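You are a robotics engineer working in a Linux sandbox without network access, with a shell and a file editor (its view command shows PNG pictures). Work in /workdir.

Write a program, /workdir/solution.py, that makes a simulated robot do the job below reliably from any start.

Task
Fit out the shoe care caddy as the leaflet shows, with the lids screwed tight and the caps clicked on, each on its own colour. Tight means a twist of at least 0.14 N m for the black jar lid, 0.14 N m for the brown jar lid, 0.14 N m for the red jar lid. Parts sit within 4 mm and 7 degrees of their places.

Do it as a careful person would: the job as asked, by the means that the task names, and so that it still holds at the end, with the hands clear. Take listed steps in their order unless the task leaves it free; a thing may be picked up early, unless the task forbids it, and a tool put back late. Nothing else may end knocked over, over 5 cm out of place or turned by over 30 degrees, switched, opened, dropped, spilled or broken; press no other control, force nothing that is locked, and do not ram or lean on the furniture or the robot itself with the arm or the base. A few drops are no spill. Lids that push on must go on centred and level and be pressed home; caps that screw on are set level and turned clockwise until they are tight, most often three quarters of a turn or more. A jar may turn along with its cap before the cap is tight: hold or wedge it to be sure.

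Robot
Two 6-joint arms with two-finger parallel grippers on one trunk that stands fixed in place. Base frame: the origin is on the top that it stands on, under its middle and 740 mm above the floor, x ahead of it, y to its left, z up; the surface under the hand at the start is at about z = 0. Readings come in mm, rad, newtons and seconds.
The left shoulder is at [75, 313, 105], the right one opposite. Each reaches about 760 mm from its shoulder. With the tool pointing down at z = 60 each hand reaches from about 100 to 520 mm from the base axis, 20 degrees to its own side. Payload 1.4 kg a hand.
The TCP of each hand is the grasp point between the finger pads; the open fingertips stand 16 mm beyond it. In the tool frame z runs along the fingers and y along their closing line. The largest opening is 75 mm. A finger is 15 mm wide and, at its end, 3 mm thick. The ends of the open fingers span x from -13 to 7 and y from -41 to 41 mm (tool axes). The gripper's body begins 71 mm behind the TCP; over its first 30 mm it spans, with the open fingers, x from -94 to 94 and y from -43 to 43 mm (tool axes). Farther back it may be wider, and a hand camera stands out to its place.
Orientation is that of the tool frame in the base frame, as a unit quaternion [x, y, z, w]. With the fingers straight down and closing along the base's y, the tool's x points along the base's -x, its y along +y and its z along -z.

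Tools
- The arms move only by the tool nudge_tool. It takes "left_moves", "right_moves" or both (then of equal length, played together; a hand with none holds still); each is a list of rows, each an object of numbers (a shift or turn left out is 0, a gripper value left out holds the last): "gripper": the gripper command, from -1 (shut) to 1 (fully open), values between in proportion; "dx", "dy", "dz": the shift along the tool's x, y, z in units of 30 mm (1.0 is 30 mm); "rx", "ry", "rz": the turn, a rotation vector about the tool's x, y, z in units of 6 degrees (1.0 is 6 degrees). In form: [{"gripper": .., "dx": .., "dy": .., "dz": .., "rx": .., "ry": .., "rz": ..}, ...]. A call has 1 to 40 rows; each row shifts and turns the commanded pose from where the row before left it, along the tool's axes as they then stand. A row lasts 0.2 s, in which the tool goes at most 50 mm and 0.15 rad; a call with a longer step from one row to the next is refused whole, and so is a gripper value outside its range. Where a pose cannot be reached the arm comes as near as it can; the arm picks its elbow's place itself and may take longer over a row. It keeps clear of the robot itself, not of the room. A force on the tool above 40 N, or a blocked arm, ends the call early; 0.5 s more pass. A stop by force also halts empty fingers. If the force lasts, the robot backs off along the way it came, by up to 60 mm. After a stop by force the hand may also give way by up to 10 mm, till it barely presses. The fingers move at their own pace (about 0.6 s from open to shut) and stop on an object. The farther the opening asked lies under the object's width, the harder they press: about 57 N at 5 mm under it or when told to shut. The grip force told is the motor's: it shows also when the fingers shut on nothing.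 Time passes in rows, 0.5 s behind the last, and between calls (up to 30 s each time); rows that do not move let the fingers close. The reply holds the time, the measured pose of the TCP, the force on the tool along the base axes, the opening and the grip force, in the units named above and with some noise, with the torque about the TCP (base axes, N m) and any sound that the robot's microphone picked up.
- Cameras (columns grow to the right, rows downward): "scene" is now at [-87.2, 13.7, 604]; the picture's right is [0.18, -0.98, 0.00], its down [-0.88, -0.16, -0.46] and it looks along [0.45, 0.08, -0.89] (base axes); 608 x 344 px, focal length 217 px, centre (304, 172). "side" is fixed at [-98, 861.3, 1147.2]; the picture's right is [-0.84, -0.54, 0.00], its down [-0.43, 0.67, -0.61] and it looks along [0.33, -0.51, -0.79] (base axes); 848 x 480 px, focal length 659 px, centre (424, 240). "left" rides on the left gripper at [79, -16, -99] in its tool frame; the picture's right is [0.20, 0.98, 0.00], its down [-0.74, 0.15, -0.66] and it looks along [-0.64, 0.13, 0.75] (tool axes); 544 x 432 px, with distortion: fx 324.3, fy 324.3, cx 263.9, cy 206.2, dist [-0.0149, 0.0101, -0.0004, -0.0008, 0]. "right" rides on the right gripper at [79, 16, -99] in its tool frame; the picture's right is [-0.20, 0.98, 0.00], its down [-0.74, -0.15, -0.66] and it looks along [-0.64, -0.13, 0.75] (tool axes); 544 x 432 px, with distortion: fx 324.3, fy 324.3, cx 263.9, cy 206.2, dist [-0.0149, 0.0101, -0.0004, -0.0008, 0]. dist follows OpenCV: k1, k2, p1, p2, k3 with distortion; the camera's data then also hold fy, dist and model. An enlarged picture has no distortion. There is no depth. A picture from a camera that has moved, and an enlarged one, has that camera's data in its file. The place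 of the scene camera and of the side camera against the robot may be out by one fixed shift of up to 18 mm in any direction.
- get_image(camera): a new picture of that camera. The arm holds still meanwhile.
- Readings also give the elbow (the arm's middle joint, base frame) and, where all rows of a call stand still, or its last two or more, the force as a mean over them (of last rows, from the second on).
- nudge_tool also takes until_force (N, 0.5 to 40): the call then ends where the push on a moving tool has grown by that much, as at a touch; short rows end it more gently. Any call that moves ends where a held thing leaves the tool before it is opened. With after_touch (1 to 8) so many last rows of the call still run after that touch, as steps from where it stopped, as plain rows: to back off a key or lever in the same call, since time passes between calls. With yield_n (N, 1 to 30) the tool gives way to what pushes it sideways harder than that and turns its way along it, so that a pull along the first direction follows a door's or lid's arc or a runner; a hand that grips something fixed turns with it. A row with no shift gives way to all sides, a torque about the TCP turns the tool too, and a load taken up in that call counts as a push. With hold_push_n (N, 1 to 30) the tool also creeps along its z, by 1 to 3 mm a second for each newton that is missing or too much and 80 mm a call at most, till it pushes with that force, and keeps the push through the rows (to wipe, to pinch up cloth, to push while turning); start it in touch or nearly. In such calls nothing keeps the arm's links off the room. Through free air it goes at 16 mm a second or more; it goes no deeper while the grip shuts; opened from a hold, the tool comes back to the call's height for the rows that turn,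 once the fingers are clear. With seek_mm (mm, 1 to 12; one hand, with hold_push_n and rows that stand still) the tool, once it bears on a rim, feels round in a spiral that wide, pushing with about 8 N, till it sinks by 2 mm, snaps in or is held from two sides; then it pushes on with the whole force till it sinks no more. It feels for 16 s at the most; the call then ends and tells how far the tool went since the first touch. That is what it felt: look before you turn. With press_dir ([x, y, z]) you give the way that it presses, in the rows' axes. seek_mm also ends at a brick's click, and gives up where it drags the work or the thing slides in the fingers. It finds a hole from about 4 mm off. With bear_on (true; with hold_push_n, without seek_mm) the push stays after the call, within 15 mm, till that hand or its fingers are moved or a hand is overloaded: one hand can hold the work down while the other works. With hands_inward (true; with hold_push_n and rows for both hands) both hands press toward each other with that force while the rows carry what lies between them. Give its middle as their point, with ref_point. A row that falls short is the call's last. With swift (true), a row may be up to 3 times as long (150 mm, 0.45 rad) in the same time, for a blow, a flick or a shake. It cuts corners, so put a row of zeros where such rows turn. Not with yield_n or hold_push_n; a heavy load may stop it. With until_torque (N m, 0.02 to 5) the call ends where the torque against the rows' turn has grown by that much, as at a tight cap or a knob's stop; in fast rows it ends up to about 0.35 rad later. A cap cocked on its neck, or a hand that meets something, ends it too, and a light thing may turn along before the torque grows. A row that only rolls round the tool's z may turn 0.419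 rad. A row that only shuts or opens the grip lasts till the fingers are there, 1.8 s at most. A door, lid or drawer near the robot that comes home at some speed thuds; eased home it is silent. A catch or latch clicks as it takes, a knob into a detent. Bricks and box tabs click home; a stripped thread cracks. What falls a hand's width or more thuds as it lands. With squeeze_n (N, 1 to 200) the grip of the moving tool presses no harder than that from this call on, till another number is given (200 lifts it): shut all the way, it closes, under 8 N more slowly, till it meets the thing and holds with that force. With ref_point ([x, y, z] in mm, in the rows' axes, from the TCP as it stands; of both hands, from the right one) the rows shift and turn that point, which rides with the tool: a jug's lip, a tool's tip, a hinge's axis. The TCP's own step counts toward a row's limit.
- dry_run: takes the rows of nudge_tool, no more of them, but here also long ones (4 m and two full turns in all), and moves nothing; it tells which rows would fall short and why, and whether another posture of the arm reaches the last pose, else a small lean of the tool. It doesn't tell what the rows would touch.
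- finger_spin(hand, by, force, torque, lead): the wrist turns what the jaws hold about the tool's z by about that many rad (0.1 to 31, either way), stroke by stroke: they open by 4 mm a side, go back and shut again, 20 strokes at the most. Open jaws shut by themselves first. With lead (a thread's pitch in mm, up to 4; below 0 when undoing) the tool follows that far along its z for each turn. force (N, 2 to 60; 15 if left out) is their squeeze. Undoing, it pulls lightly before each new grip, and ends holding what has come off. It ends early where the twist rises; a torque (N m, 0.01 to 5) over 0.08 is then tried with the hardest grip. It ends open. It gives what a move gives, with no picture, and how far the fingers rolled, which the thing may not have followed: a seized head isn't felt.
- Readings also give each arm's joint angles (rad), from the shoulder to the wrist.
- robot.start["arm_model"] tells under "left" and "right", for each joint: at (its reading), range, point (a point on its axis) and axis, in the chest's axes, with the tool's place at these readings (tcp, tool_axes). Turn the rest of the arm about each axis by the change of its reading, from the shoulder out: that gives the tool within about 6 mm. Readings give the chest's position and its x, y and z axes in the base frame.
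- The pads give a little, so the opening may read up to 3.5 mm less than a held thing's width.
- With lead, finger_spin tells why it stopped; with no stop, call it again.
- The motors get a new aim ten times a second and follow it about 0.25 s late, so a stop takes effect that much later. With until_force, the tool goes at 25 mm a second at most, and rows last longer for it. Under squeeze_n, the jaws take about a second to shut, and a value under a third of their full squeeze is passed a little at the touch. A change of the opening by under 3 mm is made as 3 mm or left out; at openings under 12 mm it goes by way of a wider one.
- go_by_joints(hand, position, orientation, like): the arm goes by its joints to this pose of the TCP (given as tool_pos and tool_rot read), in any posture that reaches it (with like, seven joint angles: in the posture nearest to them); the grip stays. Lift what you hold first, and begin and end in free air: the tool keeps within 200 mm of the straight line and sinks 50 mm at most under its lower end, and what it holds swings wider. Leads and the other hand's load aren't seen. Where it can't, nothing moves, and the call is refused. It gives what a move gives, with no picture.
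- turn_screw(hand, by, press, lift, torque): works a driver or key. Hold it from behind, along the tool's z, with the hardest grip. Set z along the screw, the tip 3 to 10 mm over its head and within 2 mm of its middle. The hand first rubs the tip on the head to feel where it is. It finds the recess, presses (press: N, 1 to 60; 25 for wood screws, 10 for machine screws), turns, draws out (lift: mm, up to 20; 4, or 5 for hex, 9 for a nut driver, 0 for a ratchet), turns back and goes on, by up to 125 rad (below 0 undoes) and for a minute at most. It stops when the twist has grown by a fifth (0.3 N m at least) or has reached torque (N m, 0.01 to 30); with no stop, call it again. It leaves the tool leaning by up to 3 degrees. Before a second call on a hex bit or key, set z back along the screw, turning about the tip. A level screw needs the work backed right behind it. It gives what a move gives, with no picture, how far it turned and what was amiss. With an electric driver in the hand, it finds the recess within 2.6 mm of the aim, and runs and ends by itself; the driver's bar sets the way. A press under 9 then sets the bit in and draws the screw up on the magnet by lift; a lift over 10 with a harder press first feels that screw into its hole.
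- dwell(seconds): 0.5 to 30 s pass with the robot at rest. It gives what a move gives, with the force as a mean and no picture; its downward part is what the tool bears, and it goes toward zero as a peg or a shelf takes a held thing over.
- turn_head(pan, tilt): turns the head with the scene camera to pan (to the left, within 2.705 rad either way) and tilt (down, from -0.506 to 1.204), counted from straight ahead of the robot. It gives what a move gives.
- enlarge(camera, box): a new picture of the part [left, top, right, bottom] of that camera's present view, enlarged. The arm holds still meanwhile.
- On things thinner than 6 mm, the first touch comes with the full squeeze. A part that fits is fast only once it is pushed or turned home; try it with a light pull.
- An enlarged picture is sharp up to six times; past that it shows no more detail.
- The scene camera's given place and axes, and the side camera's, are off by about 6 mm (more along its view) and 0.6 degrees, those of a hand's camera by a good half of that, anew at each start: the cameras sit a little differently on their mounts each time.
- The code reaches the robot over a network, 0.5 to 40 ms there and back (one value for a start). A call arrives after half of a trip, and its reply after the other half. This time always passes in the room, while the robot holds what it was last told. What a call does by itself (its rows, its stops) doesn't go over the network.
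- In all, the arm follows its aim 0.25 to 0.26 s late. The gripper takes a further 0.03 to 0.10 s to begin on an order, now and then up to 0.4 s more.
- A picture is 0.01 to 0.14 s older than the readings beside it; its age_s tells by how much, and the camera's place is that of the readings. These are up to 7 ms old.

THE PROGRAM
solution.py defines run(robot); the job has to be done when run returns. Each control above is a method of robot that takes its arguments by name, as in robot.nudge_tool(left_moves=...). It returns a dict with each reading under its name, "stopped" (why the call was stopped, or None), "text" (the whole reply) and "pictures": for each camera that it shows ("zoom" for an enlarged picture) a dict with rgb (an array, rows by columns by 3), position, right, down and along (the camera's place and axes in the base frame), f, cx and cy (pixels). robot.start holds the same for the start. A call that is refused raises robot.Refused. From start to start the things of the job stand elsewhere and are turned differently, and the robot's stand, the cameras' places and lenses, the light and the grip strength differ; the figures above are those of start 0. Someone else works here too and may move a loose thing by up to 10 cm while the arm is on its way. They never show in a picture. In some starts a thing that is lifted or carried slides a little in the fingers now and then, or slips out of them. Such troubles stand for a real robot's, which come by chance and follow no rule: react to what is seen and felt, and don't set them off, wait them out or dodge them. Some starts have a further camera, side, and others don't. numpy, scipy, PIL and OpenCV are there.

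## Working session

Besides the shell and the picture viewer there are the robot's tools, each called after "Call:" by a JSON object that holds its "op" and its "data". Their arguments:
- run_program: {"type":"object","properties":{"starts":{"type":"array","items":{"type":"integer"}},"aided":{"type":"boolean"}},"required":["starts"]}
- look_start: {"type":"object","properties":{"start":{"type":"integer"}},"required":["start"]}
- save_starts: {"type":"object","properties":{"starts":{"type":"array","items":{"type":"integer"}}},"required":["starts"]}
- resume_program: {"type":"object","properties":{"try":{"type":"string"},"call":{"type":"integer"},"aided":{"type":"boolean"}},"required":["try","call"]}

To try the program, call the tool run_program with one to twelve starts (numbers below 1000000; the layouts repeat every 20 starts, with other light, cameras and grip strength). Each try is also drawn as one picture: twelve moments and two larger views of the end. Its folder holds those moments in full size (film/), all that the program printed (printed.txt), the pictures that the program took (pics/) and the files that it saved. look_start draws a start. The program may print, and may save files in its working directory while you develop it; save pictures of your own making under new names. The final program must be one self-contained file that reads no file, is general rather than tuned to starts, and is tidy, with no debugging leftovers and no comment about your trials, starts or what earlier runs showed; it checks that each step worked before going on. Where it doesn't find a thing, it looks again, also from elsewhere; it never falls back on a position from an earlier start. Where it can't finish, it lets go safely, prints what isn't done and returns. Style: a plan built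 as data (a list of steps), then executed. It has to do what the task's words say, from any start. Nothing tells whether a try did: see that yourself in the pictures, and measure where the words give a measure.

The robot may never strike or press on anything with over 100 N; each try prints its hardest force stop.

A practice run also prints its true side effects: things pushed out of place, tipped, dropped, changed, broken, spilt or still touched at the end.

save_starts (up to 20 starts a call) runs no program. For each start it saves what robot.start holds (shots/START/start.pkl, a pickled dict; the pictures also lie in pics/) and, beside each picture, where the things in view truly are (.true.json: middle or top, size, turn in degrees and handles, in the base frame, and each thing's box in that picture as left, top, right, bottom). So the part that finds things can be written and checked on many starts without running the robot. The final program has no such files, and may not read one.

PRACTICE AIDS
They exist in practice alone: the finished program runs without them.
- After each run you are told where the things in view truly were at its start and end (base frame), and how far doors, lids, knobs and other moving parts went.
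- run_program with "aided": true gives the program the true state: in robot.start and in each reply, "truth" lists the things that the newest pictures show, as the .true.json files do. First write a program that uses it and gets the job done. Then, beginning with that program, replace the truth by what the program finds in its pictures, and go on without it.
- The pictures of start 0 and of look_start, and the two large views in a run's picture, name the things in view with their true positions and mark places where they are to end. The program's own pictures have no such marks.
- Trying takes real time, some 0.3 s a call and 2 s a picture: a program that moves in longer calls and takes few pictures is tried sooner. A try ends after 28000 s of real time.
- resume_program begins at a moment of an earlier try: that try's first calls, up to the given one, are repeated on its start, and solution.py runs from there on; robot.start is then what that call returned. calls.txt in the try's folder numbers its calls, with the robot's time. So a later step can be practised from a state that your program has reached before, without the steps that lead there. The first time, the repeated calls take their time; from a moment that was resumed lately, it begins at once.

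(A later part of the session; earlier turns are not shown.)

```bash
cd /workdir/dev && cat survey.py
```

```text
from rig import *
from itertools import product

# ------------------------------------------------------------------ survey

def in_axes(frame, spread):
    """A covariance given in the room's axes, in those of a frame."""
    turn = np.kron(np.eye(2), frame[:3, :3].T)
    return turn @ spread @ turn.T


def on_table(thing, frame):
    """The nearest pose flat on the table, and how unsure that is."""
    flat = pose([*frame[:2, 3], 0], rot("z", np.arctan2(frame[1, 0], frame[0, 0])))
    return flat, spread_of([10, 10, 0.2], [0.03, 0.03, 4])


def headings(angles):
    return [rot("z", deg(angle)) for angle in angles]


# The things that stand about: name, shape, the middle and the radius of the part
# of the table to search first, and the headings to try.
FURNISHINGS = [
    ("rack", rack_shape(), (420, 400), 200, headings(range(-110, -69, 5))),
    ("caddy", caddy_shape(), (310, 60), 220, headings(range(0, 180, 10))),
    ("mat", mat_shape(), (330, -230), 200, headings(range(-16, 17, 8))),
    ("low tub", tub_shape(152.4, 82.7, 51.4, 40, (25, 75, 160)), (340, -480), 140, headings(range(-16, 17, 8))),
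    ("high tub", tub_shape(145, 115, 103, 95, (185, 115, 135)), (330, 670), 140, headings(range(-12, 13, 6))),
    ("leaflet", leaflet_shape(), (470, 80), 140, headings(range(-6, 7, 6))),
]
TIPPINGS = np.array([expm(deg(angle) * turn[0]) for angle in range(0, 21, 2) for turn in headings(range(0, 360, 15))])
NEEDED = ("caddy", "rack")
TILES = [(x, y) for y in (-280, 50, 380) for x in (390, 215)]  # views from the head that cover the table
SMALL_TILES = [(x, y) for y in range(-380, 500, 210) for x in (400, 220)]  # and from the hands


class Survey(Rig):
    """Finds the things on the table, and finds out how the cameras and arms sit."""

    def poised(self, arm, swing, radius, height):
        place = np.array([60, 300 * SIDE[arm.hand], height]) + radius * rot("z", swing)[:, 0]
        return inverse(arm.hand, pose(place, tool_axes(swing, deg(25))))

    def parking(self, arm):
        return self.poised(arm, SIDE[arm.hand] * deg(95), 400, 240)

    def travel(self, arm, goal, grip=None):
        """Take the hand and its load to these joint angles, round what is in the way."""
        load = arm.load and (arm.load, arm.load.local)
        planner = Planner(arm.load, self.bodies(arm, arm.load))
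        stations = planner.way(arm, arm.q, goal, max(arm.opening, grip or 0), load)
        if stations is None:
            raise Trouble(f"there is no free way for the {arm.hand} arm")
        self.follow(arm, stations[1:] or [goal], grip)

    def park(self, arm):
        if np.abs(arm.q - self.parking(arm)).max() > 0.2:
            self.travel(arm, self.parking(arm))

    def go_alone(self, arm, goal, grip=None):
        """As travel, with the other arm out of the way."""
        for other in self.arms:
            if other is not arm:
                self.park(other)
        self.travel(arm, goal, grip)

    def wake(self):
        """Raise the arms out of the head's view, and see how each camera sits over its fingers."""
        for arm in self.arms:
            self.sight(self.view_of(arm.camera, self.robot.start["pictures"][arm.hand]), arm)
            rungs = Planner(None, []).ladder(arm, arm.q, arm.opening, None)[0]
            self.follow(arm, [*rungs[1:9], self.poised(arm, arm.q[0], 330, 240), self.parking(arm)])
        self.call("turn_head", pan=0.0, tilt=1.0)
        picture = self.robot.get_image(camera="scene")["pictures"]["scene"]
        self.head.put(View(picture).told, spread_of(11, 0.6))
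        self.wide = self.view_of(self.head, picture)

    def doubt(self, thing):
        """How a thing may have moved without anybody having taken it away."""
        if isinstance(thing.parent, Arm):
            pads = adjoint(inv(thing.local) @ pose(PAD))
            return pads @ spread_of([3, 0.3, 3], [1.5, 6, 1.5]) @ pads.T
        if thing.parent is self.things["rack"]:
            return thing.spread([1, 1, 0.1], 1.5)
        if thing.parent is not None:
            return thing.spread([1, 1, 0.3], 0.5) if thing.done else thing.spread([2, 2, 1], 3)
        keep = np.diag([1, 1, 1, 1, 1, 0.01 if isinstance(thing, Part) and thing.kind.round else 1])
        return keep @ in_axes(thing.frame, spread_of([6, 6, 0.1], [0.1, 0.1, 4])) @ keep

    def confirm(self, view, thing):
        """Fit a thing where it should be or near there, and take in what is seen."""
        fit = self.fit(view, thing)
        if isinstance(thing, Thing) and fit.count >= 15 and not (fit.good and fit.share > 0.7):
            wider = self.fit(view, thing, self.doubt(thing))
            if wider.good and (not fit.good or wider.share > fit.share + 0.08 and wider.hits > 1.15 * fit.hits):
                thing.loosen(self.doubt(thing))
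                fit = wider
        if fit.good:
            self.accept(view, thing, fit)
        return fit

    def look(self, arm, *things):
        view = self.hand_view(arm)
        return [self.confirm(view, thing) for thing in things]

    def judge(self, view, thing, frame, settle):
        """Try a thing near a pose: how well it fits the view (0 to 1), and where.
        settle gives the nearest pose in which it can rest, and how unsure that is."""
        score, thing.known = 0.0, True
        for _ in range(2):
            thing.put(*settle(thing, frame))
            fit = self.fit(view, thing, within=3 + thing.shape.radius / 12)
            score, frame = fit.share * colour_fit(view, thing.shape, fit.frame, self.bodies(thing)), fit.frame
            if fit.count < 15 or score < 0.15:
                break
        thing.known = False
        return score * min(fit.count / (15 + 0.1 * len(thing.shape.points)), 1), frame

    def adopt(self, view, thing, frame, settle):
        """Take a thing as found; where it stands on the table tells nothing about the camera."""
        thing.put(*settle(thing, frame))
        thing.known = True
        fit = self.fit(view, thing, within=3 + thing.shape.radius / 12)
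        thing.loosen(in_axes(thing.frame, spread_of([100, 100, 0], 0)))
        self.accept(view, thing, fit)

    def from_hands(self, points):
        """Views of these points from the nearer free hand, each with its point and the radius that it covers."""
        for point in points:
            arm = max((arm for arm in self.arms if not arm.load), key=lambda arm: SIDE[arm.hand] * point[1])
            q = self.overlook(arm, np.array([*point[:2], 20.0]), -35 * SIDE[arm.hand], 0)
            if q is not None:
                self.go_alone(arm, q)
                yield self.hand_view(arm), point, 150

    def spot_furnishing(self, thing, view, middle, radius, axes):
        """Search a view for a large thing around a point; True if it is there."""
        thing.known, view.frame = False, view.camera.frame
        frames = scan(view, thing.shape, [pose([*middle, 0], turn) for turn in axes], self.bodies(), radius, 8, 3)
        if frames and view is self.wide:
            view = self.head_view(frames[0][:3, 3] if thing.name == "leaflet" else apply(frames[0], thing.shape.middle), 500)
        if thing.name == "caddy":
            frames += [frame @ pose(rotation=rot("z", np.pi)) for frame in frames]
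        trials = [self.judge(view, thing, frame, on_table) for frame in frames]
        log('furnishing', thing.name, [(round(s, 2), f[:2, 3].round()) for s, f in trials])  # dev
        score, frame = max(trials, key=lambda trial: trial[0], default=(0, None))
        if score > (0.25 if thing.name in NEEDED else 0.15):
            self.adopt(view, thing, frame, on_table)
        return thing.known

    def find_furnishing(self, thing, middle, radius, axes):
        """Search for a large thing near a point; if the job needs it, also everywhere and from the hands."""
        every = headings(range(0, 360, 10))
        if not (self.spot_furnishing(thing, self.wide, middle, radius, axes) or thing.name not in NEEDED
                or self.spot_furnishing(thing, self.wide_view(), (330, 0), 600, every)
                or any(self.spot_furnishing(thing, *sight, every) for sight in self.from_hands([middle, *TILES]))):
            raise Trouble(f"the {thing.name} is not to be seen")

    def grounds(self):
        return [self.things[name] for name in (*NEEDED, "mat") if self.things[name].known]

    def ground_near(self, point):
        return min(self.grounds(), key=lambda ground: np.linalg.norm(apply(ground.frame, ground.shape.middle)[:2] - point[:2]))

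    def terrain(self, points):
        """The height of the top under each point, and how far that is from changing."""
        level, margin = np.zeros(len(points)), np.full(len(points), FAR)
        for ground in self.grounds():
            local = apply(inv(ground.frame), points)
            beyond = np.maximum(ground.shape.low - local, local - ground.shape.high)[:, :2].max(1)
            level[beyond < 0], margin = MAT_TOP, np.minimum(margin, np.abs(beyond))
        return level, margin

    def rests(self, part, frame):
        """The poses near this one in which a loose part can rest: flat, or tipped over a mat's edge."""
        axes = min((a for attitude, _ in part.attitudes() for a in attitude), key=lambda a: -a[2] @ frame[2, :3])
        if part.kind.round and abs(axes[2, 2]) < 0.5:
            flat = rot("z", np.arctan2(frame[0, 2], -frame[1, 2])) @ rot("x", np.pi / 2)
        else:
            sine = np.cross(frame[:3, :3] @ axes[2], UP)
            flat = expm(unit(sine) * np.arcsin(np.linalg.norm(sine))) @ frame[:3, :3]
        middle = apply(frame, part.shape.middle) * [1, 1, 0]
        points = (np.vstack([part.shape.points, part.skin]) - part.shape.middle) @ flat.T
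        heights = (self.terrain(middle + points)[0] - TIPPINGS[:, 2] @ points.T).max(1)
        found = []
        for off_centre in ((0, 0), (5, 0), (-5, 0), (0, 5), (0, -5)):
            k = np.argmin(heights + TIPPINGS[:, 2, :2] @ off_centre + 6 * np.arccos(TIPPINGS[:, 2, 2]) * (part.kind is not LID))
            rest = pose(middle + heights[k] * UP, TIPPINGS[k] @ flat) @ pose(-part.shape.middle)
            found += [rest] if all(part.tilt_between(rest, other) > deg(6) for other in found) else []
        return found

    def settled(self, part, frame):
        """The nearest pose in which a part can rest, and how unsure that is."""
        rest = min(self.rests(part, frame), key=lambda rest: part.tilt_between(rest, frame))
        level = self.terrain(apply(rest, part.skin))[0]
        flat = np.ptp(level) == 0 or np.abs(rest[2, :3]).max() > 0.9999
        room = spread_of([5, 5, 0.3], [0.1, 0.1, 8]) if flat else spread_of([5, 5, 1], [2.5, 2.5, 8])
        keep = np.diag([1, 1, 1, 1, 1, 0.01 if part.kind.round else 1])
        return rest, keep @ in_axes(rest, room) @ keep + spread_of(0.01, 0.001)

    def guess(self, part, view, middle, radius):
        """Poses around a point in which a view may show a loose part, with their scores."""
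        view.frame, guesses, rivals = view.camera.frame, [], self.bodies()
        for attitude, chance in part.attitudes():
            frames = [part.resting(np.array(middle[:2]), axes, MAT_TOP / 2) for axes in attitude]
            free = [frame for frame in scan(view, part.shape, frames, rivals, radius, 4, 20)
                    if view.inside(view.project(apply(frame, part.skin))).all()
                    and clearances(part.balls(frame), rivals).min() > -7]
            for rest in [rest for frame in free[:3] for rest in self.rests(part, frame)]:
                score, frame = self.judge(view, part, rest, self.settled)
                log('   spot', part.name, f'{score:.2f}', frame[:3, 3], frame[2, :3])  # dev
                guesses.append((score * chance, frame, view))
            if any(score > (0.8 if part.kind in (BOTTLE, CAP) else 0.5) for score, *_ in guesses):
                break
        return guesses

    def spot(self, part, sights):
        """Search views for a loose part; True if it is there."""
        part.known, guesses = False, []
        for sight in sights:
            guesses = sorted(guesses + self.guess(part, *sight), key=lambda guess: -guess[0])
            if guesses and guesses[0][0] > 0.62:
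                break
        if guesses and guesses[0][0] > 0.36:
            best, frame, view = guesses[0]
            self.adopt(view, part, frame, self.settled)
            part.guesses = []
            for score, frame, _ in guesses:
                guess = inv(part.frame) @ frame
                if score > 0.6 * best and all(part.differs(guess, other) for _, other in part.guesses):
                    part.guesses.append((score, guess))
        return part.known

    def second_opinion(self, view, part):
        """Choose among the guesses at a part's pose by another view; False if that shows none of them."""
        if self.fit(view, part).count < 40:
            return True
        trials = [(score, *self.judge(view, part, frame, self.settled))
                  for score, frame in [(score, part.frame @ guess) for score, guess in part.guesses]]
        log('   opinion', part.name, [(round(a, 2), round(b, 2), f[2, :3]) for a, b, f in trials])  # dev
        _, score, frame = max(trials, key=lambda trial: trial[0] + trial[1])
        if score > 0.25:
            self.adopt(view, part, frame, self.settled)
            part.guesses = [(score, np.eye(4))]
        return part.known

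    def search_by_head(self, parts, points):
        """Search around these points for those of the parts that aren't known."""
        missing = [part for part in parts if not part.known]
        sights = [(self.head_view([*point[:2], 20], 650), point, 260) for point in points if missing]
        for part in missing:
            self.spot(part, sights)

    def search_by_hands(self, parts, points):
        for point in points:
            missing = [part for part in parts if not part.known]
            for sight, part in product(self.from_hands([point] if missing else []), missing):
                self.spot(part, [sight])

    def overlook(self, arm, point, turn, tilt):
        """Joint angles at which the hand's camera looks at a point from well above, best past the fingers."""
        away, options = point[:2] - [60, 300 * SIDE[arm.hand]], []
        for swerve, extra, aside, distance in product((0, -0.5), range(-30, 41, 10), (12, 2, -8), range(290, 480, 45)):
            axes = tool_axes(np.arctan2(away[1], away[0]) + deg(turn) * (1 + swerve), deg(tilt + extra))
            camera = pose(rotation=axes) @ arm.camera.local @ pose(rotation=rot("x", deg(aside)))
            q = arm.joints_for(pose(point - distance * camera[:3, 2] - camera[:3, 3], axes))
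            options.append((awkwardness(arm, q) - swerve + abs(extra) / 20 - aside / 12 + distance / 200, q))
        bodies = [*self.bodies(arm), (STAND, np.eye(4))]
        return next((q for cost, q in sorted(options, key=lambda entry: entry[0])
                     if cost < np.inf and clearances(arm_skin(arm, q, 75), bodies).min() > 45), None)

    def calibrate(self, arm):
        """Look at known things from a few postures, which shows how the arm's readings are off."""
        own = self.things["rack" if arm.hand == "left" else "mat"]
        caddy = self.things["caddy"]
        for thing, turn, tilt in ((own, 0, 0), (caddy, 30, -10), (caddy, -30, 10)):
            q = self.overlook(arm, apply(thing.frame, thing.shape.middle), turn, tilt) if thing.known else None
            if q is not None:
                self.go_alone(arm, q)
                view = self.hand_view(arm)
                self.sight(view, arm)
                for other in sorted(self.grounds(), key=lambda other: other is not thing):
                    self.sight(view, other)
                log('arm', arm.hand, np.degrees(arm.errors[:9]), arm.errors[9:12])  # dev

    def inspect(self, parts):
        """Take a second look at loose parts from the hands, and search for those that aren't there."""
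        seen = [part for part in parts if part.known]
        while seen:
            group = [part for part in seen if gap(part.frame, seen[0].frame)[0] < 150]
            for view, point, _ in self.from_hands([np.mean([part.frame[:2, 3] for part in group], 0)]):
                self.confirm(view, self.ground_near(point))
                for part in group:
                    if not self.second_opinion(view, part):
                        log('doubted', part.name, part.frame[:3, 3], part.frame[2, :3])  # dev
                        self.spot(part, [(view, part.frame[:2, 3], 60)])
            seen = [part for part in seen if part not in group]
        self.search_by_hands(parts, SMALL_TILES)
        self.search_by_head(parts, TILES)

    def parts(self):
        return [self.things[step.name] for step in PLAN]

    def loose(self):
        """The parts that lie about, the large ones first."""
        return sorted((part for part in self.parts() if part.parent is None), key=lambda part: -np.prod(part.shape.high))

    def survey(self):
        for name, shape, *_ in FURNISHINGS:
            self.things[name] = Thing(self.belief, name, shape)
        for step in PLAN:
            part = self.things[step.name] = Part(self.belief, step)
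            if step.racked:
                part.put(pose([*step.racked, MAT_TOP]), part.spread([0.6, 0.4, 0.2], 0.5), self.things["rack"])
                part.known = True
        self.wake()
        for name, _, *where in FURNISHINGS:
            self.find_furnishing(self.things[name], *where)
        self.search_by_head(self.loose(), TILES)
        for arm in self.arms:
            self.calibrate(arm)
        self.inspect(self.loose())
```

```bash
cd /workdir/dev && cat models.py belief.py
```

```text
from vision import *
from functools import lru_cache

# ------------------------------------------------------------------ models
# Sizes in mm.  Each thing's frame is at the middle of its underside.

PAINT = {"red": ((198, 48, 55), (142, 26, 27)), "brown": ((166, 89, 42), (130, 64, 27)),
         "black": ((48, 45, 48), (30, 25, 25)), "white": ((228, 218, 212), (212, 202, 192)),
         "blue": ((47, 86, 149), (29, 64, 123))}
WALNUT, WALNUT_FLOOR = ((130, 82, 58), (78, 42, 26)), ((80, 46, 31), (80, 46, 31))
BEECH, BRISTLE = ((232, 210, 158), (182, 141, 88)), ((231, 211, 159), (168, 134, 94))
BRASS, AMBER = ((220, 185, 80), (62, 28, 6)), ((225, 182, 85), (218, 150, 30))
FELT, SPONGE = ((122, 115, 117), (90, 85, 87)), ((98, 89, 81), (80, 73, 68))
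HOLDER, CHOCK = ((205, 155, 95), (145, 98, 55)), ((140, 86, 44), (95, 55, 26))
TUB, PAPER = ((228, 218, 205), (205, 194, 182)), ((228, 218, 210), (228, 218, 210))
DARK = ((50, 46, 46), (50, 46, 46))
ANY = (np.nan,) * 3
BOTH = (-1, 1)
FLOOR, RIM, MAT_TOP = 8.0, 50.0, 8.0


def socket(x, y, z0, z1, colour):
    """The four walls of a slot for the shoe horn."""
    return ([(box(x - 15.9, x + 15.9, y + s * 4.3, y + s * 6.65, z0, z1), colour) for s in BOTH]
            + [(box(x + s * 13.5, x + s * 15.9, y - 4.3, y + 4.3, z0, z1), colour) for s in BOTH])


def caddy_shape():
    x, y = 142.3, 87.3
    blocks = [(box(-x, x, -y, y, 0, FLOOR), WALNUT_FLOOR), *socket(20, 49, FLOOR, 36.3, WALNUT)]
    for s in BOTH:
        blocks += [(box(-150, 150, s * y, s * 95, 0, RIM), WALNUT), (box(s * x, s * 150, -y, y, 0, RIM), WALNUT)]
        for t in BOTH:
            blocks.append((box(s * x, s * (x - 5), t * 3.5, t * 8, FLOOR, 48.7), WALNUT))
            blocks += [(box(u * 47.5 + t * 3.5, u * 47.5 + t * 7.8, s * y, s * (y - 5), FLOOR, 48.7), WALNUT)
                       for u in BOTH]
    tubes = [(x, -45, 25.6, 29.8, FLOOR, 17.6, WALNUT) for x in (-95, 0, 95)]
    tubes += [(x, 49, 8.2, 12.2, FLOOR, 37.6, BRASS) for x in (-117, -22, 73)]
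    tubes += [(x, 49, 15.5, 19.4, FLOOR, 25.6, WALNUT) for x in (-76, 114)]
    return Shape(blocks, tubes, step=3)


def rack_shape():
    blocks = [(box(-145, 145, -215, 24.5, 0, MAT_TOP), FELT), *socket(100, -177, MAT_TOP, 36.3, HOLDER)]
    blocks += [(box(s * 64.4, s * 80, y + t * 3.5, y + t * 8.1, MAT_TOP, 21.6), CHOCK)
               for s in BOTH for t in BOTH for y in (0, -55, -110)]
    return Shape(blocks, [(x, -177, 9.9, 12.2, MAT_TOP, 38.2, HOLDER) for x in (35, -35, -105)])


def mat_shape():
    return Shape([(box(-120.5, 120.5, -120, 120, 0, MAT_TOP), FELT)], step=5)


def tub_shape(a, b, height, cloth_height, cloth):
    levels = ((7, 0), (0, height))
    walls = [[(t * (a - c), s * (b - c - w), z) for t in BOTH for c, z in levels for w in (0, 6)] for s in BOTH]
    walls += [[(s * (a - c - w), t * (b - c - 6), z) for t in BOTH for c, z in levels for w in (0, 6)] for s in BOTH]
    heap = box(35 - a, a - 35, 20 - b, b - 20, 0, cloth_height)
    return Shape([(wall, TUB) for wall in walls], step=5,
                 vague=[(heap, (cloth, cloth)), (box(7 - a, a - 7, 7 - b, b - 7, 0, 4), (TUB[1], TUB[1]))])


def leaflet_shape():
    foot, rest = ([(0.553 * z + d, y, z) for z in span for y in (-212, 212) for d in (0, 4)]
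                  for span in ((0, 60), (60, 266)))
    return Shape([(foot, PAPER)], step=5, vague=[(rest, ANY)])


def divider_shape():
    blocks = [box(-86, -3.7, -3, 3, 0, 42), box(3.7, 86, -3, 3, 0, 42), box(-3.7, 3.7, -3, 3, 0, 21)]
    return Shape([(block, BEECH) for block in blocks], step=3, glossy=True)


def mirrored(outline):
    return [(s * x, z) for x, z in outline for s in BOTH]


def panel_shape():
    blocks = [box(-43.9, 43.9, -3, 3, 0, 42), plate(mirrored([(111, 42), (92.5, 70)]), 6),
              plate(mirrored([(75.2, 96), (62, 116)]), 6)]
    for s in BOTH:
        blocks += [box(s * 51.1, s * 141, -3, 3, 0, 42), box(s * 43.9, s * 51.1, -3, 3, 21.5, 42),
                   plate([(s * 42.5, 70), (s * 42.5, 96), (s * 75.2, 96), (s * 92.5, 70)], 6)]
        for z, t in ((70, 1), (96, -1)):
            blocks += [plate([(s * 42.5, z), (s * (42.5 - a), z + t * b), (s * 39.8, z + t * 2.7)], 6)
                       for a, b in ((8, 0), (0, 8))]
    return Shape([(block, BEECH) for block in blocks], glossy=True)


def horn_shape():
    outlines = [(11, 0), (11, 40)], [(11, 40), (17.7, 92), (15, 105), (7, 112)]
    return Shape([(plate(mirrored(outline), 4), AMBER) for outline in outlines], step=2.5, glossy=True)


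def turned(*sections, glossy=False):
    return Shape(tubes=[(0, 0, *section) for section in sections], step=2.5, glossy=glossy)


def dauber_shape(paint):
    return turned((0, 7.65, 0, 82.2, paint), (0, 12, 82.2, 94.2, paint), (0, 12.3, 94.2, 112, BRISTLE), glossy=True)


def jar_shape(paint):
    return turned((0, 22, 0, 0.8, ANY), (0, 25, 0.8, 8, paint), (0, 25, 8, 28, ANY), (0, 25, 28, 33.2, (paint[1], paint[1])),
                  (19.3, 22.2, 33.2, 46, PAINT["white"]), (0, 19.3, 33.2, 46, paint))


def lid_shape(paint):
    side = (paint[1], paint[1])
    return turned((22.8, 26, 0, 13, side), (0, 26, 13, 14.3, side), (0, 25.05, 14.3, 15, paint), glossy=True)


def bottle_shape(paint):
    paint = (paint[1], paint[1])
    return turned((0, 13.8, 0, 1.2, paint), (0, 15.1, 1.2, 37, paint), (0, 15.1, 37, 56, ANY), (0, 15.1, 56, 73.4, paint),
                  (0, 14, 73.4, 74.4, paint), (0, 11.7, 74.4, 85.5, paint), (0, 10.1, 85.5, 90.8, SPONGE),
                  (0, 7.3, 90.8, 94, SPONGE), glossy=True)


def cap_shape(paint):
    return turned((12, 14.9, 0, 21, paint), (0, 14.9, 21, 23.3, paint), (0, 13.6, 23.3, 24.6, paint), glossy=True)


# A finger's sections from the tip back: z, x from, x to, inner face, outer face.
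FINGER = np.array([(15.6, -5.5, 6.0, 0.0, 3.2), (-6.4, -27.7, 5.4, 1.2, 7.0), (-28.4, -46.8, 4.9, 2.5, 16.1),
                   (-48.4, -70.0, 4.3, 3.6, 25.0), (-62.4, -90.0, 3.9, 4.3, 25.0)])


@lru_cache(maxsize=None)
def gripper_shape(opening):
    blocks = [([(x, s * (opening / 2 + y), z) for z, *span in FINGER[k:k + 2] for x in span[:2] for y in span[2:]], DARK)
              for k in range(len(FINGER) - 1) for s in BOTH]
    body = [(box(-92, 4, -66, 66, -90, -57), DARK), (box(-76, -12, -32, 32, -200, -90), DARK)]
    body.append((box(-12, 85, -18, 18, -150, -112), DARK))
    return Shape(blocks, step=2.5, vague=body)


LINKS = [Shape(vague=[(box(-45, 45, -48, 48, -40, length + 40), ANY)]) for length in (UPPER, FORE, WRIST)]
from models import *
from scipy.linalg import block_diag

# ------------------------------------------------------------------ belief
# The arms' readings, the cameras' places and the things' poses are all a little
# wrong.  One extended Kalman filter corrects them together from the pictures.


def spread_of(shift, turn):
    """Covariance of a twist from its standard deviations in mm and degrees."""
    return np.diag(np.square(np.r_[np.broadcast_to(shift, 3), deg(np.broadcast_to(turn, 3))]))


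class Belief:
    def __init__(self):
        self.cover, self.members = np.zeros((0, 0)), []

    def enrol(self, member, cover):
        member.slot = slice(len(self.cover), len(self.cover) + len(cover))
        self.cover = block_diag(self.cover, cover)
        self.members.append(member)

    def redefine(self, slot, jacobian, noise):
        """The error in slot becomes a linear function of all errors, plus noise."""
        rows = jacobian @ self.cover
        self.cover[slot, :], self.cover[:, slot] = rows, rows.T
        self.cover[slot, slot] = rows @ jacobian.T + noise

    def relative(self, viewer, thing):
        """The thing's pose seen from the viewer, with the Jacobian and covariance of its twist."""
        (eye, eye_jacobian), (frame, jacobian) = viewer.where(), thing.where()
        jacobian = jacobian - adjoint(inv(frame) @ eye) @ eye_jacobian
        return inv(eye) @ frame, jacobian, jacobian @ self.cover @ jacobian.T + spread_of(0.02, 0.005)

    def absorb(self, camera, thing, fitted, information, trust=1.0, with_prior=True):
        """Take in a measured pose; with_prior if it was fitted with the present belief as its prior."""
        expected, _, spread = self.relative(camera, thing)
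        pull = with_prior * trust * np.linalg.solve(spread, twist_of(expected, fitted))
        weight, total = trust * information, np.zeros(len(self.cover))
        for _ in range(3):
            expected, jacobian, spread = self.relative(camera, thing)
            gain = self.cover @ jacobian.T @ np.linalg.inv(np.eye(6) + weight @ spread)
            step = gain @ (weight @ (twist_of(expected, fitted) + jacobian @ total) + pull) - total
            for member in self.members:
                member.correct(step[member.slot])
            total += step
        self.cover -= gain @ weight @ jacobian @ self.cover
        self.cover = (self.cover + self.cover.T) / 2


class Node:
    """An uncertain pose, in the room or riding on a parent."""

    def __init__(self, belief, local, spread, parent=None):
        self.belief, self.local, self.parent = belief, local, parent
        belief.enrol(self, spread)

    @property
    def frame(self):
        return self.local if self.parent is None else self.parent.frame @ self.local

    def where(self):
        """The pose in the room, and how its twist depends on all errors."""
        jacobian = np.zeros((6, len(self.belief.cover)))
        jacobian[:, self.slot] = np.eye(6)
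        if self.parent is None:
            return self.local, jacobian
        base, base_jacobian = self.parent.where()
        return base @ self.local, jacobian + adjoint(inv(self.local)) @ base_jacobian

    def correct(self, step):
        self.local = nudged(self.local, step)

    def loosen(self, spread):
        self.belief.cover[self.slot, self.slot] += spread

    def put(self, local, spread, parent=None):
        """Forget the pose and begin anew."""
        self.local, self.parent = local, parent
        self.belief.redefine(self.slot, np.zeros((6, len(self.belief.cover))), spread)

    def ride(self, parent, spread):
        """Keep the present pose, but go with another parent (None: the room) from now on."""
        local, jacobian = self.where() if parent is None else self.belief.relative(parent, self)[:2]
        self.belief.redefine(self.slot, jacobian, spread)
        self.local, self.parent = local, parent


class Thing(Node):
    finest = 1.3  # px a mm; beyond that the rounding of its edges shows

    def __init__(self, belief, name, shape):
        super().__init__(belief, np.eye(4), np.zeros((6, 6)))
        self.name, self.shape, self.known, self.done = name, shape, False, False

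    @property
    def placed(self):
        """Whether its pose is known, and that of what it rides on."""
        return self.known and (not isinstance(self.parent, Thing) or self.parent.placed)


class Arm:
    """An arm's readings, and a model of how far they are from the truth: an offset
    of each joint, the sag of three joints, and a rest that changes as it moves."""

    REST = spread_of(1.2, 0.25)
    finest = 5.0
    MOUNT = {"left": (-0.59897, -0.48817, 1.30398), "right": (-0.51452, -0.63244, 1.6899)}

    def __init__(self, belief, hand):
        self.belief, self.hand = belief, hand
        self.errors, self.q, self.reading, self.opening, self.load = np.zeros(15), None, None, 75.0, None
        self.aimed = None  # what it would read in free air under its present command
        belief.enrol(self, block_diag(np.diag(deg([3, 3, 3, 3, 3, 4.5, 1, 1, 1]) ** 2), self.REST))
        mount = pose([79.1, -16.4 * SIDE[hand], -98.9], expm(self.MOUNT[hand]))
        self.camera = Node(belief, mount, spread_of([2.5, 2.5, 4.5], 0.3), self)

    def read(self, reply):
        hand, before = self.hand, self.q
        self.reading = pose(reply[hand + "_tool_pos"], Rotation.from_quat(reply[hand + "_tool_rot"]).as_matrix())
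        self.opening, self.force = reply[hand + "_grip_width"], np.array(reply[hand + "_force"])
        self.moment, self.squeezing = np.array(reply[hand + "_moment"]), reply[hand + "_finger_force"] > 5
        self.q = inverse(hand, self.reading)
        if self.q is None:
            self.q = joints_of(hand, reply[hand + "_joint angles"])
        moved = 0.0 if before is None else np.linalg.norm(self.q - before)
        if moved > 0.003:
            keep, rest = 0.985 * np.exp(-moved / 1.2), slice(self.slot.start + 9, self.slot.stop)
            jacobian = keep * np.eye(len(self.belief.cover))[rest]
            self.belief.redefine(rest, jacobian, (1 - keep ** 2) * self.REST)
            self.errors[9:] *= keep

    def bends(self, q):
        """How the true joint angles depend on the offsets and sags."""
        upper, fore, hand = np.sin(q[1]), np.sin(q[1] + q[2] - FORE_BEND), np.sin(q[1] + q[2] + q[3])
        levers = [upper + 0.7 * fore + 0.2 * hand, fore + 0.3 * hand, hand]
        return np.c_[np.eye(6), np.eye(6)[:, 1:4] * levers]

    def actual(self, q):
        return q + self.bends(q) @ self.errors[:9]

    def tool_at(self, q):
        return nudged(forward(self.hand, self.actual(q)), self.errors[9:])

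    def joints_for(self, tool):
        """The readings at which the tool truly has this pose, or None."""
        actual = inverse(self.hand, nudged(tool, -self.errors[9:]))
        if actual is None:
            return None
        return actual - self.bends(actual - self.errors[:6]) @ self.errors[:9]

    @property
    def frame(self):
        return self.tool_at(self.q)

    def where(self):
        frame = self.frame
        _, points, spins = chain(self.hand, self.actual(self.q))
        by_joint = np.vstack([(np.cross(spins, frame[:3, 3] - points) @ frame[:3, :3]).T, (spins @ frame[:3, :3]).T])
        jacobian = np.zeros((6, len(self.belief.cover)))
        jacobian[:, self.slot] = np.c_[by_joint @ self.bends(self.q), np.eye(6)]
        return frame, jacobian

    def correct(self, step):
        self.errors += step

    @property
    def shape(self):
        return gripper_shape(round(self.opening * 2) / 2)

    def links(self):
        """Rough bodies for the upper arm, the forearm and the wrist."""
        _, points, spins = chain(self.hand, self.actual(self.q))
        ways = unit(np.diff(points[1:5], axis=0))
        return [(shape, pose(point, np.array([np.cross(spins[1], way), spins[1], way]).T))
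                for shape, point, way in zip(LINKS, points[1:], ways)]
```

```bash
cd /workdir/dev && cat vision.py
```

```text
from solid import *
from copy import copy
from dataclasses import dataclass, replace

# ------------------------------------------------------------------ vision


class View:
    """A picture without distortion, with the pose of its camera."""

    def __init__(self, picture, frame=None):
        rgb = np.ascontiguousarray(picture["rgb"])
        self.f, self.centre = picture["f"], np.array([picture["cx"], picture["cy"]]) - 0.5
        if picture.get("dist") is not None:
            lens, plain = (np.array([[self.f, 0, self.centre[0]], [0, fy, self.centre[1]], [0, 0, 1]])
                           for fy in (picture.get("fy") or self.f, self.f))
            maps = cv2.initUndistortRectifyMap(lens, np.array(picture["dist"], float), None, plain,
                                               rgb.shape[1::-1], cv2.CV_32FC1)
            rgb = cv2.remap(rgb, *maps, cv2.INTER_CUBIC, borderMode=cv2.BORDER_REPLICATE)
        self.rgb, self.size = rgb, np.array(rgb.shape[1::-1])
        self.soft = cv2.GaussianBlur(rgb.astype(np.float32), (0, 0), 0.7)
        self.told = pose(picture["position"], Rotation.from_matrix(
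            np.array([picture["right"], picture["down"], picture["along"]]).T).as_matrix())
        self.frame = self.told if frame is None else frame

    def shrunk(self, factor):
        """The same view with fewer pixels."""
        view = copy(self)
        view.soft = cv2.resize(cv2.GaussianBlur(self.soft, (0, 0), 0.45 * factor), None, fx=1 / factor, fy=1 / factor)
        view.f, view.centre = self.f / factor, (self.centre + 0.5) / factor - 0.5
        view.size = np.array(view.soft.shape[1::-1])
        return view

    def project(self, points):
        local = apply(inv(self.frame), points)
        return self.centre + self.f * local[..., :2] / np.maximum(local[..., 2:], 1.0)

    def rays(self, pixels):
        flat = (np.asarray(pixels, float) - self.centre) / self.f
        return unit(np.concatenate([flat, np.ones_like(flat[..., :1])], -1)) @ self.frame[:3, :3].T

    def on_level(self, pixels, z):
        rays = self.rays(pixels)
        return self.frame[:3, 3] + rays * (z - self.frame[2, 3]) / rays[..., 2:]

    def inside(self, pixels, margin=3):
        return ((pixels >= margin) & (pixels <= self.size - 1 - margin)).all(-1)

    def sample(self, pixels, image=None):
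        flat = np.asarray(pixels, np.float32).reshape(-1, 2)
        padded = np.zeros(((len(flat) // 1024 + 1) * 1024, 2), np.float32)
        padded[:len(flat)] = flat
        out = cv2.remap(self.soft if image is None else image, padded.reshape(-1, 1024, 2), None,
                        cv2.INTER_LINEAR, borderMode=cv2.BORDER_REPLICATE)
        return out.reshape(len(padded), -1)[:len(flat)].reshape(np.shape(pixels)[:-1] + (3,))


def expected_edges(view, shape, frame, others):
    """The edges of a body that the view should show: points and tangents in the
    body's frame, the change of tone across them, and a mark: 1 where that may run
    either way, as in a shadow, and 2 where it may also be missing."""
    eye = view.frame[:3, 3]
    points, tangents = shape.edges(apply(inv(frame), eye))
    world = apply(frame, points)
    pixels = view.project(world)
    along = view.project(world + tangents @ frame[:3, :3].T) - pixels
    reach = np.linalg.norm(world - eye, axis=1)
    sine = np.linalg.norm(along, axis=1) * reach / view.f
    keep = view.inside(pixels) & (sine > 0.2)
    if not keep.any():
        return points[keep], tangents[keep], points[keep], np.zeros(0, int)
    points, tangents, pixels, reach, sine = points[keep], tangents[keep], pixels[keep], reach[keep], sine[keep]
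    normal = unit(along[keep]) @ [[0, 1], [-1, 0]]
    count = len(points)
    bodies, rays = [(shape, frame), *others], view.rays(np.vstack([pixels - 0.3 * normal, pixels + 0.3 * normal]))
    depth, colour, owner = trace(bodies, eye, rays)
    shaded = np.array([body.glossy for body, _ in bodies] + [False])[owner] & (eye[2] + depth * rays[:, 2] < 42)
    depth, colour, owner = depth.reshape(2, count), colour.reshape(2, count, 3), owner.reshape(2, count)
    grazing = (tangents[:, 2] == 1) & (len(shape.tubes) > 0)
    slop = 2.0 + np.sqrt(reach / view.f) * np.where(grazing, 4.0 / sine, 1.6)
    keep = ((owner == 0) & (np.abs(depth - reach) < slop + 3)).any(0) & (depth > reach - slop).all(0)
    unknown = np.isnan(colour[..., 0]) & (owner > 0)
    colour[unknown] = 128.0
    change = tone(colour[1]) - tone(colour[0])
    optional = (owner == 0).all(0) & shape.glossy | unknown.any(0)
    either = np.maximum(2 * optional, (shaded.reshape(2, count) & (owner > 0)).any(0))
    keep &= np.linalg.norm(change, axis=1) > 0.11
    return points[keep], tangents[keep], change[keep], either[keep]


def outline(view, shape, frame, others, riders=()):
    """As expected_edges, with those of the riders: shapes and their poses in the body.
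    Only their lower edges count, since tall things may lean."""
    carried = [(rider, frame @ local) for rider, local in riders]
    found = [expected_edges(view, shape, frame, carried + others)]
    for k, (rider, local) in enumerate(riders):
        points, tangents, change, either = expected_edges(
            view, *carried[k], [(shape, frame), *carried[:k], *carried[k + 1:], *others])
        low = apply(local, points)[:, 2] < 60
        found.append((apply(local, points[low]), tangents[low] @ local[:3, :3].T, change[low], either[low]))
    return tuple(map(np.concatenate, zip(*found)))


def tone(colours):
    """Colours on a scale in which a change of hue counts more than one of light."""
    logs = np.log(colours + 25.0)
    return (logs - 0.5 * logs.mean(-1, keepdims=True)).astype(np.float32)


def agreement(change, expected, either):
    """Near 1 where a change of tone runs as expected, 0 where it doesn't."""
    along = np.einsum("...i,...i->...", change, unit(expected).astype(np.float32))
    along = np.maximum(along, -along * (either > 0))
    return along ** 3 / (np.einsum("...i,...i->...", change, change) + 1e-8) ** 1.5


def edge_strength(view, pixels, normal, expected, either, reach):
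    """How much each edge looks as expected at offsets from -reach to reach across it,
    in grey levels and as a quality from 0 to 1."""
    offsets = np.arange(-reach - 1, reach + 1.01, 0.5)
    line = pixels[:, None] + offsets[:, None] * normal[:, None]
    side = normal[:, None] @ [[0, 1.2], [-1.2, 0]]
    profile = (view.sample(line) + view.sample(line + side) + view.sample(line - side)) / 3
    tones = tone(profile)
    change = tones[:, 4:] - tones[:, :-4]
    gate = agreement(change, expected[:, None], either[:, None]) * view.inside(line[:, 2:-2], 1)
    quality = np.tanh(gate * np.linalg.norm(change, axis=-1) / faintest(expected)[:, None])
    return offsets[2:-2], np.linalg.norm(profile[:, 4:] - profile[:, :-4], axis=-1) * gate, quality


def faintest(expected):
    """The change of tone at which an edge begins to count fully."""
    return 0.025 + 0.22 * np.linalg.norm(expected, axis=-1)


def nudged(frame, twist):
    """The frame shifted and turned by a twist given in its own axes."""
    return frame @ pose(twist[:3], expm(twist[3:]))


def twist_of(frame, other):
    step = inv(frame) @ other
    return np.r_[step[:3, 3], logm(step)]


def adjoint(frame):
    """Turns a twist in a frame's own axes into the same motion in its parent's axes."""
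    out = np.kron(np.eye(2), frame[:3, :3])
    out[:3, 3:] = np.cross(frame[:3, 3], frame[:3, :3].T).T
    return out


def edge_geometry(view, frame, points, tangents):
    """Pixels and normals of edge points, and how they move with the body's twist."""
    relative = inv(view.frame) @ frame
    local = apply(relative, points)
    depth = np.maximum(local[:, 2:], 1.0)
    pixels = view.centre + view.f * local[:, :2] / depth
    ahead = tangents @ relative[:3, :3].T
    normal = unit(ahead[:, :2] - local[:, :2] / depth * ahead[:, 2:]) @ [[0, 1], [-1, 0]]
    push = view.f / depth * np.c_[normal, -(normal * local[:, :2] / depth).sum(1)] @ relative[:3, :3]
    return pixels, normal, np.c_[push, np.cross(points, push)]


def find_edges(view, frame, edges, reach):
    """Offset (px) from each expected edge to the best match near it, with its quality."""
    points, tangents, expected, either = edges
    pixels, normal, jacobian = edge_geometry(view, frame, points, tangents)
    offsets, match, quality = edge_strength(view, pixels, normal, expected, either, reach)
    peak = np.zeros(match.shape, bool)
    peak[:, 1:-1] = (match[:, 1:-1] >= match[:, :-2]) & (match[:, 1:-1] > match[:, 2:])
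    quality = quality * peak
    best = np.clip((quality * np.exp(-0.7 * (offsets / reach) ** 2)).argmax(1), 1, len(offsets) - 2)
    row = np.arange(len(points))
    a, b, c = match[row, best - 1], match[row, best], match[row, best + 1]
    found = offsets[best] + 0.25 * np.clip((a - c) / np.minimum(a - 2 * b + c, -1e-6), -1, 1)
    return found, np.where(quality[row, best] > 0.25, quality[row, best], 0.0), jacobian


@dataclass
class Fit:
    """A body's pose as fitted in one view."""
    frame: np.ndarray
    information: np.ndarray
    share: float = 0.0  # of the expected edges that were found
    count: int = 0  # of the expected edges
    hits: int = 0  # of those found
    merit: float = 0.0  # the share, less a toll for lying far from the prior
    trust: float = 0.0
    good: bool = False


def align(view, edges_at, frame, prior, spread, reaches):
    """Fit a body's pose to its edges, which edges_at gives for a pose.
    spread is the covariance of its twist from the prior."""
    stiffness = np.linalg.inv(spread)
    information, share, edges, moved = np.zeros((6, 6)), 0.0, None, FAR
    for reach in reaches:
        if moved > 1.5:
            edges, moved = edges_at(frame), 0.0
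        if len(edges[0]) < 8:
            return Fit(frame, np.zeros((6, 6)))
        found, quality, jacobian = find_edges(view, frame, edges, reach)
        offset, step = twist_of(frame, prior), np.zeros(6)
        for scale in (0.6 * reach, 0.4 * reach, 0.25 * reach, 0.25 * reach):
            weight = quality / (1 + ((found - jacobian @ step) / scale) ** 2) ** 2
            weight /= (0.4 + 0.15 * reach) ** 2
            information = jacobian.T @ (weight[:, None] * jacobian)
            step = np.linalg.solve(information + stiffness, jacobian.T @ (weight * found) + stiffness @ offset)
        frame = nudged(frame, step)
        moved += np.abs(jacobian @ step).mean()
        hit = (quality > 0) & (np.abs(found - jacobian @ step) < 1.2)
        share = float(hit.sum() / np.where(hit | (edges[3] < 2), 1, 0.4).sum())
    offset = twist_of(frame, prior)
    return Fit(frame, information, share, len(hit), hit.sum(), share - 0.007 * max(offset @ stiffness @ offset - 8, 0))


def slide(view, frame, edges, spread, count):
    """The best few poses from a coarse scan that shifts and bends the body's image."""
    points, tangents, expected, either = (e[::max(1, len(edges[0]) // 200)] for e in edges)
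    pixels = view.project(apply(frame, points))
    flow = np.stack([view.project(apply(nudged(frame, 1e-3 * e), points)) - pixels for e in np.eye(6)], -1) * 1e3
    motion = flow.mean(0)
    cover = motion @ spread @ motion.T + np.eye(2)
    gain = spread @ motion.T @ np.linalg.inv(cover)
    root = np.linalg.cholesky(spread - gain @ motion @ spread + 1e-12 * np.eye(6))
    _, sizes, ways = np.linalg.svd((flow - motion).reshape(-1, 6) @ root / np.sqrt(len(points)), full_matrices=False)
    turns = min(3, int(sizes[0] / 2.5))
    radius = min(3.0 * np.sqrt(np.linalg.eigvalsh(cover)[-1]), 100.0)
    pitch = max(1.5, radius / 18)
    line = np.arange(-int(radius / pitch) - 1, int(radius / pitch) + 2) * pitch
    shifts = np.stack(np.meshgrid(line, line), -1)
    cost = 0.004 * np.einsum("abi,ij,abj->ab", shifts, np.linalg.inv(cover), shifts)
    image = tone(cv2.GaussianBlur(view.soft, (0, 0), 0.45 * pitch))
    found = []
    for sigmas in np.linspace(-2.2, 2.2, 2 * turns + 1) * (turns > 0):
        bent = nudged(frame, sigmas * root @ ways[0])
        pixels, normal, _ = edge_geometry(view, bent, points, tangents)
        spots = (pixels + shifts[:, :, None]).astype(np.float32)
        half = (0.8 * pitch * normal).astype(np.float32)
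        change = view.sample(spots + half, image) - view.sample(spots - half, image)
        match = agreement(change, expected, either) * np.sqrt(np.einsum("abki,abki->abk", change, change))
        score = np.tanh(match / faintest(expected)).mean(-1) - cost - 0.004 * sigmas ** 2
        found += [(score[a, b], bent, shifts[a, b])
                  for a, b in np.argwhere(score >= cv2.dilate(score, np.ones((3, 3))))]
    found.sort(key=lambda entry: -entry[0])
    return [nudged(bent, gain @ shift) for _, bent, shift in found[:count]]


def shake(view, frame, edges, spread, reach):
    """The pose nearby that puts most expected edges on real ones, by random search."""
    points, tangents, expected, either = (e[::max(1, len(edges[0]) // 400)] for e in edges)
    pixels, normal, jacobian = edge_geometry(view, frame, points, tangents)
    offsets, _, match = edge_strength(view, pixels, normal, expected, either, reach)
    match = match.astype(np.float32)
    stiffness = np.linalg.inv(spread)
    cover = np.linalg.inv(stiffness + jacobian.T @ jacobian / len(points) / (0.25 * reach) ** 2)
    mean, random = np.zeros(6), np.random.default_rng(0)
    for blur in (3.0, 2.5, 2.0, 1.5, 1.0, 1.0):
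        table = np.pad(cv2.GaussianBlur(match, (15, 1), blur), ((0, 0), (1, 1)))
        twists = mean + random.standard_normal((400, 6)) @ np.linalg.cholesky(cover).T
        column = np.clip(np.rint((twists @ jacobian.T - offsets[0]) * 2) + 1, 0, len(offsets) + 1)
        score = table[np.arange(len(points)), column.astype(int)].mean(1)
        score -= 0.002 * np.einsum("ki,ij,kj->k", twists, stiffness, twists)
        best = twists[np.argsort(-score)[:30]]
        mean, cover = best.mean(0), 0.75 * np.cov(best.T) + 0.2 * cover
    return nudged(frame, mean)


def search(view, edges_at, frame, spread):
    """Like align, for a body that may be far from where it is expected."""
    edges, best = edges_at(frame), Fit(frame, np.zeros((6, 6)))
    for start in slide(view, frame, edges, spread, 3) if len(edges[0]) >= 8 else []:
        fit = align(view, edges_at, shake(view, start, edges, spread, 12), frame, spread, (5, 4, 3, 2, 2))
        best = max(best, fit, key=lambda entry: entry.merit)
        if best.merit > 0.8:
            break
    return best


def likeness(colours, colour):
    """Near 1 where a colour could be the given one in more or less light, or more vivid."""
    expected = np.log(np.asarray(colour, np.float32) + 25.0)
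    ratio, tint = np.log(colours + 25.0) - expected, expected - expected.mean(-1, keepdims=True)
    shade = ratio.mean(-1, keepdims=True)
    vivid = np.clip((ratio * tint).sum(-1, keepdims=True) / ((tint * tint).sum(-1, keepdims=True) + 1e-6), 0, 0.3)
    return np.exp(-0.5 * (shade[..., 0] / 0.42) ** 2 - 0.5 * ((ratio - shade - vivid * tint) ** 2).sum(-1) / 0.17 ** 2)


def balance(view, bodies):
    """Take the camera's exposure and colour cast out of the view."""
    pixels = np.random.default_rng(0).uniform(0, 1, (500, 2)) * view.size
    expected = trace(bodies, view.frame[:3, 3], view.rays(pixels))[1]
    seen, gain = view.sample(pixels), np.ones(3)
    for _ in range(2):
        good = likeness(seen * gain, expected) > 0.15
        if good.sum() > 40:
            gain = np.clip(np.median((expected[good] + 5) / (seen[good] + 5), axis=0), 0.65, 1.7)
    view.soft = view.soft * gain.astype(np.float32)


def surface(view, shape, frame, others, count):
    """Points that the body covers in the view and points just beside it, each
    with the body's colour there and a mark (1 on it, -1 beside it)."""
    eye = view.frame[:3, 3]
    corners = view.project(apply(frame, np.vstack(shape.corners)))
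    hull = cv2.contourArea(cv2.convexHull(corners.astype(np.float32)))
    pitch = np.sqrt(min(hull, 4 * view.size.prod()) / count) + 0.1
    low = np.maximum(corners.min(0), -view.size) - 2 * pitch
    high = np.minimum(corners.max(0), 2 * view.size) + 2 * pitch
    grid = np.stack(np.meshgrid(np.arange(low[0], high[0], pitch), np.arange(low[1], high[1], pitch)), -1)
    rays = view.rays(grid.reshape(-1, 2))
    depth, colour, owner = trace([(shape, frame), *others], eye, rays, flat=True)
    on = (owner == 0).reshape(grid.shape[:2])
    if not on.any():
        return np.zeros((0, 3)), np.zeros((0, 3)), np.zeros(0)
    away, nearest = distance_transform_edt(~on, return_indices=True)
    source = np.ravel_multi_index(nearest, on.shape).ravel()
    keep = (away.ravel() < 1.5) & (depth > depth[source] - 12) & np.isfinite(colour[source, 0])
    points = apply(inv(frame), eye + rays * depth[source, None])
    return points[keep], colour[source][keep], np.where(on.ravel(), 1, -1)[keep]


def silhouette(view, shape, frame):
    mask = np.zeros(view.size[::-1], np.uint8)
    for corners in shape.corners:
        if apply(inv(view.frame) @ frame, corners)[:, 2].min() > 5:
            cv2.fillConvexPoly(mask, cv2.convexHull(np.rint(view.project(apply(frame, corners))).astype(np.int32)), 1)
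    return mask > 0


def scan(view, shape, frames, rivals, radius, pitch, count=6):
    """Slide a body over the table from each of the given poses, as far as radius, and
    give the poses in which its colours fit best.  Rivals are bodies already known."""
    line = np.arange(-int(radius / pitch), int(radius / pitch) + 1) * pitch
    shifts = np.stack(np.meshgrid(line, line, [0.0]), -1).reshape(-1, 3)
    palette = shape.palette
    maps = np.array([likeness(view.soft, colour) for colour in palette], np.float32)
    for rival, frame in rivals:
        alike = ~(likeness(rival.colours.reshape(-1, 1, 3), palette) < 0.4).all(0)
        if alike.any():
            maps[alike] *= np.where(silhouette(view, rival, frame), 0.3, 1).astype(np.float32)
    maps = np.pad([maps, np.maximum(maps - likeness(view.soft, TABLE_COLOUR), 0)], ((0, 0), (0, 0), (1, 1), (1, 1)),
                  constant_values=0.25)
    moves = (shifts @ view.frame[:3, :3]).astype(np.float32)
    found = []
    for frame in frames:
        points, colours, marks = surface(view, shape, frame, [], 130)
        if (marks > 0).sum() < 8 or (marks < 0).sum() < 4:
            continue
        which = np.abs(colours[:, None] - palette).sum(-1).argmin(1)
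        local = apply(inv(view.frame) @ frame, points).astype(np.float32)

        def fit(rows, picks):
            moved = local[picks] + moves[rows, None]
            pixels = view.centre + 1.5 + view.f * moved[..., :2] / np.maximum(moved[..., 2:], 1.0)
            u, v = np.clip(pixels, 0, view.size + 1).astype(int).transpose(2, 0, 1)
            return maps[(marks[picks] < 0) * 1, which[picks], v, u].mean(1)

        on, beside = np.nonzero(marks > 0)[0], np.nonzero(marks < 0)[0]
        score = fit(slice(None), on[::len(on) // 8])
        rows = np.nonzero(score > max(0.15, 0.4 * score.max()))[0]
        score = np.zeros(len(shifts), np.float32)
        groups = [on[which[on] == colour] for colour in np.unique(which[on])]
        score[rows] = np.exp(sum(len(group) / len(on) * np.log(fit(rows, group) + 0.02) for group in groups))
        score[rows] *= 1 - 0.9 * fit(rows, beside)
        peaks = (score >= cv2.dilate(score.reshape(len(line), -1), np.ones((5, 5))).ravel()) & (score > 0.08)
        found += [(float(score[k]), shifted(frame, shifts[k])) for k in np.nonzero(peaks)[0]]
    return [frame for _, frame in sorted(found, key=lambda entry: -entry[0])[:count]]


def colour_fit(view, shape, frame, others):
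    """How well a body's colours are found on it and not beside it (0 to 1)."""
    points, colours, marks = surface(view, shape, frame, others, 300)
    pixels = view.project(apply(frame, points))
    seen, inside = view.sample(pixels), view.inside(pixels)
    fit = likeness(seen, colours)
    on, beside = fit[inside & (marks > 0)], np.maximum(fit - likeness(seen, TABLE_COLOUR), 0)[inside & (marks < 0)]
    if len(on) < 4 or len(beside) < 4:
        return 0.0
    return float(np.sqrt(on).mean() * (1 - 0.7 * beside.mean()))
```

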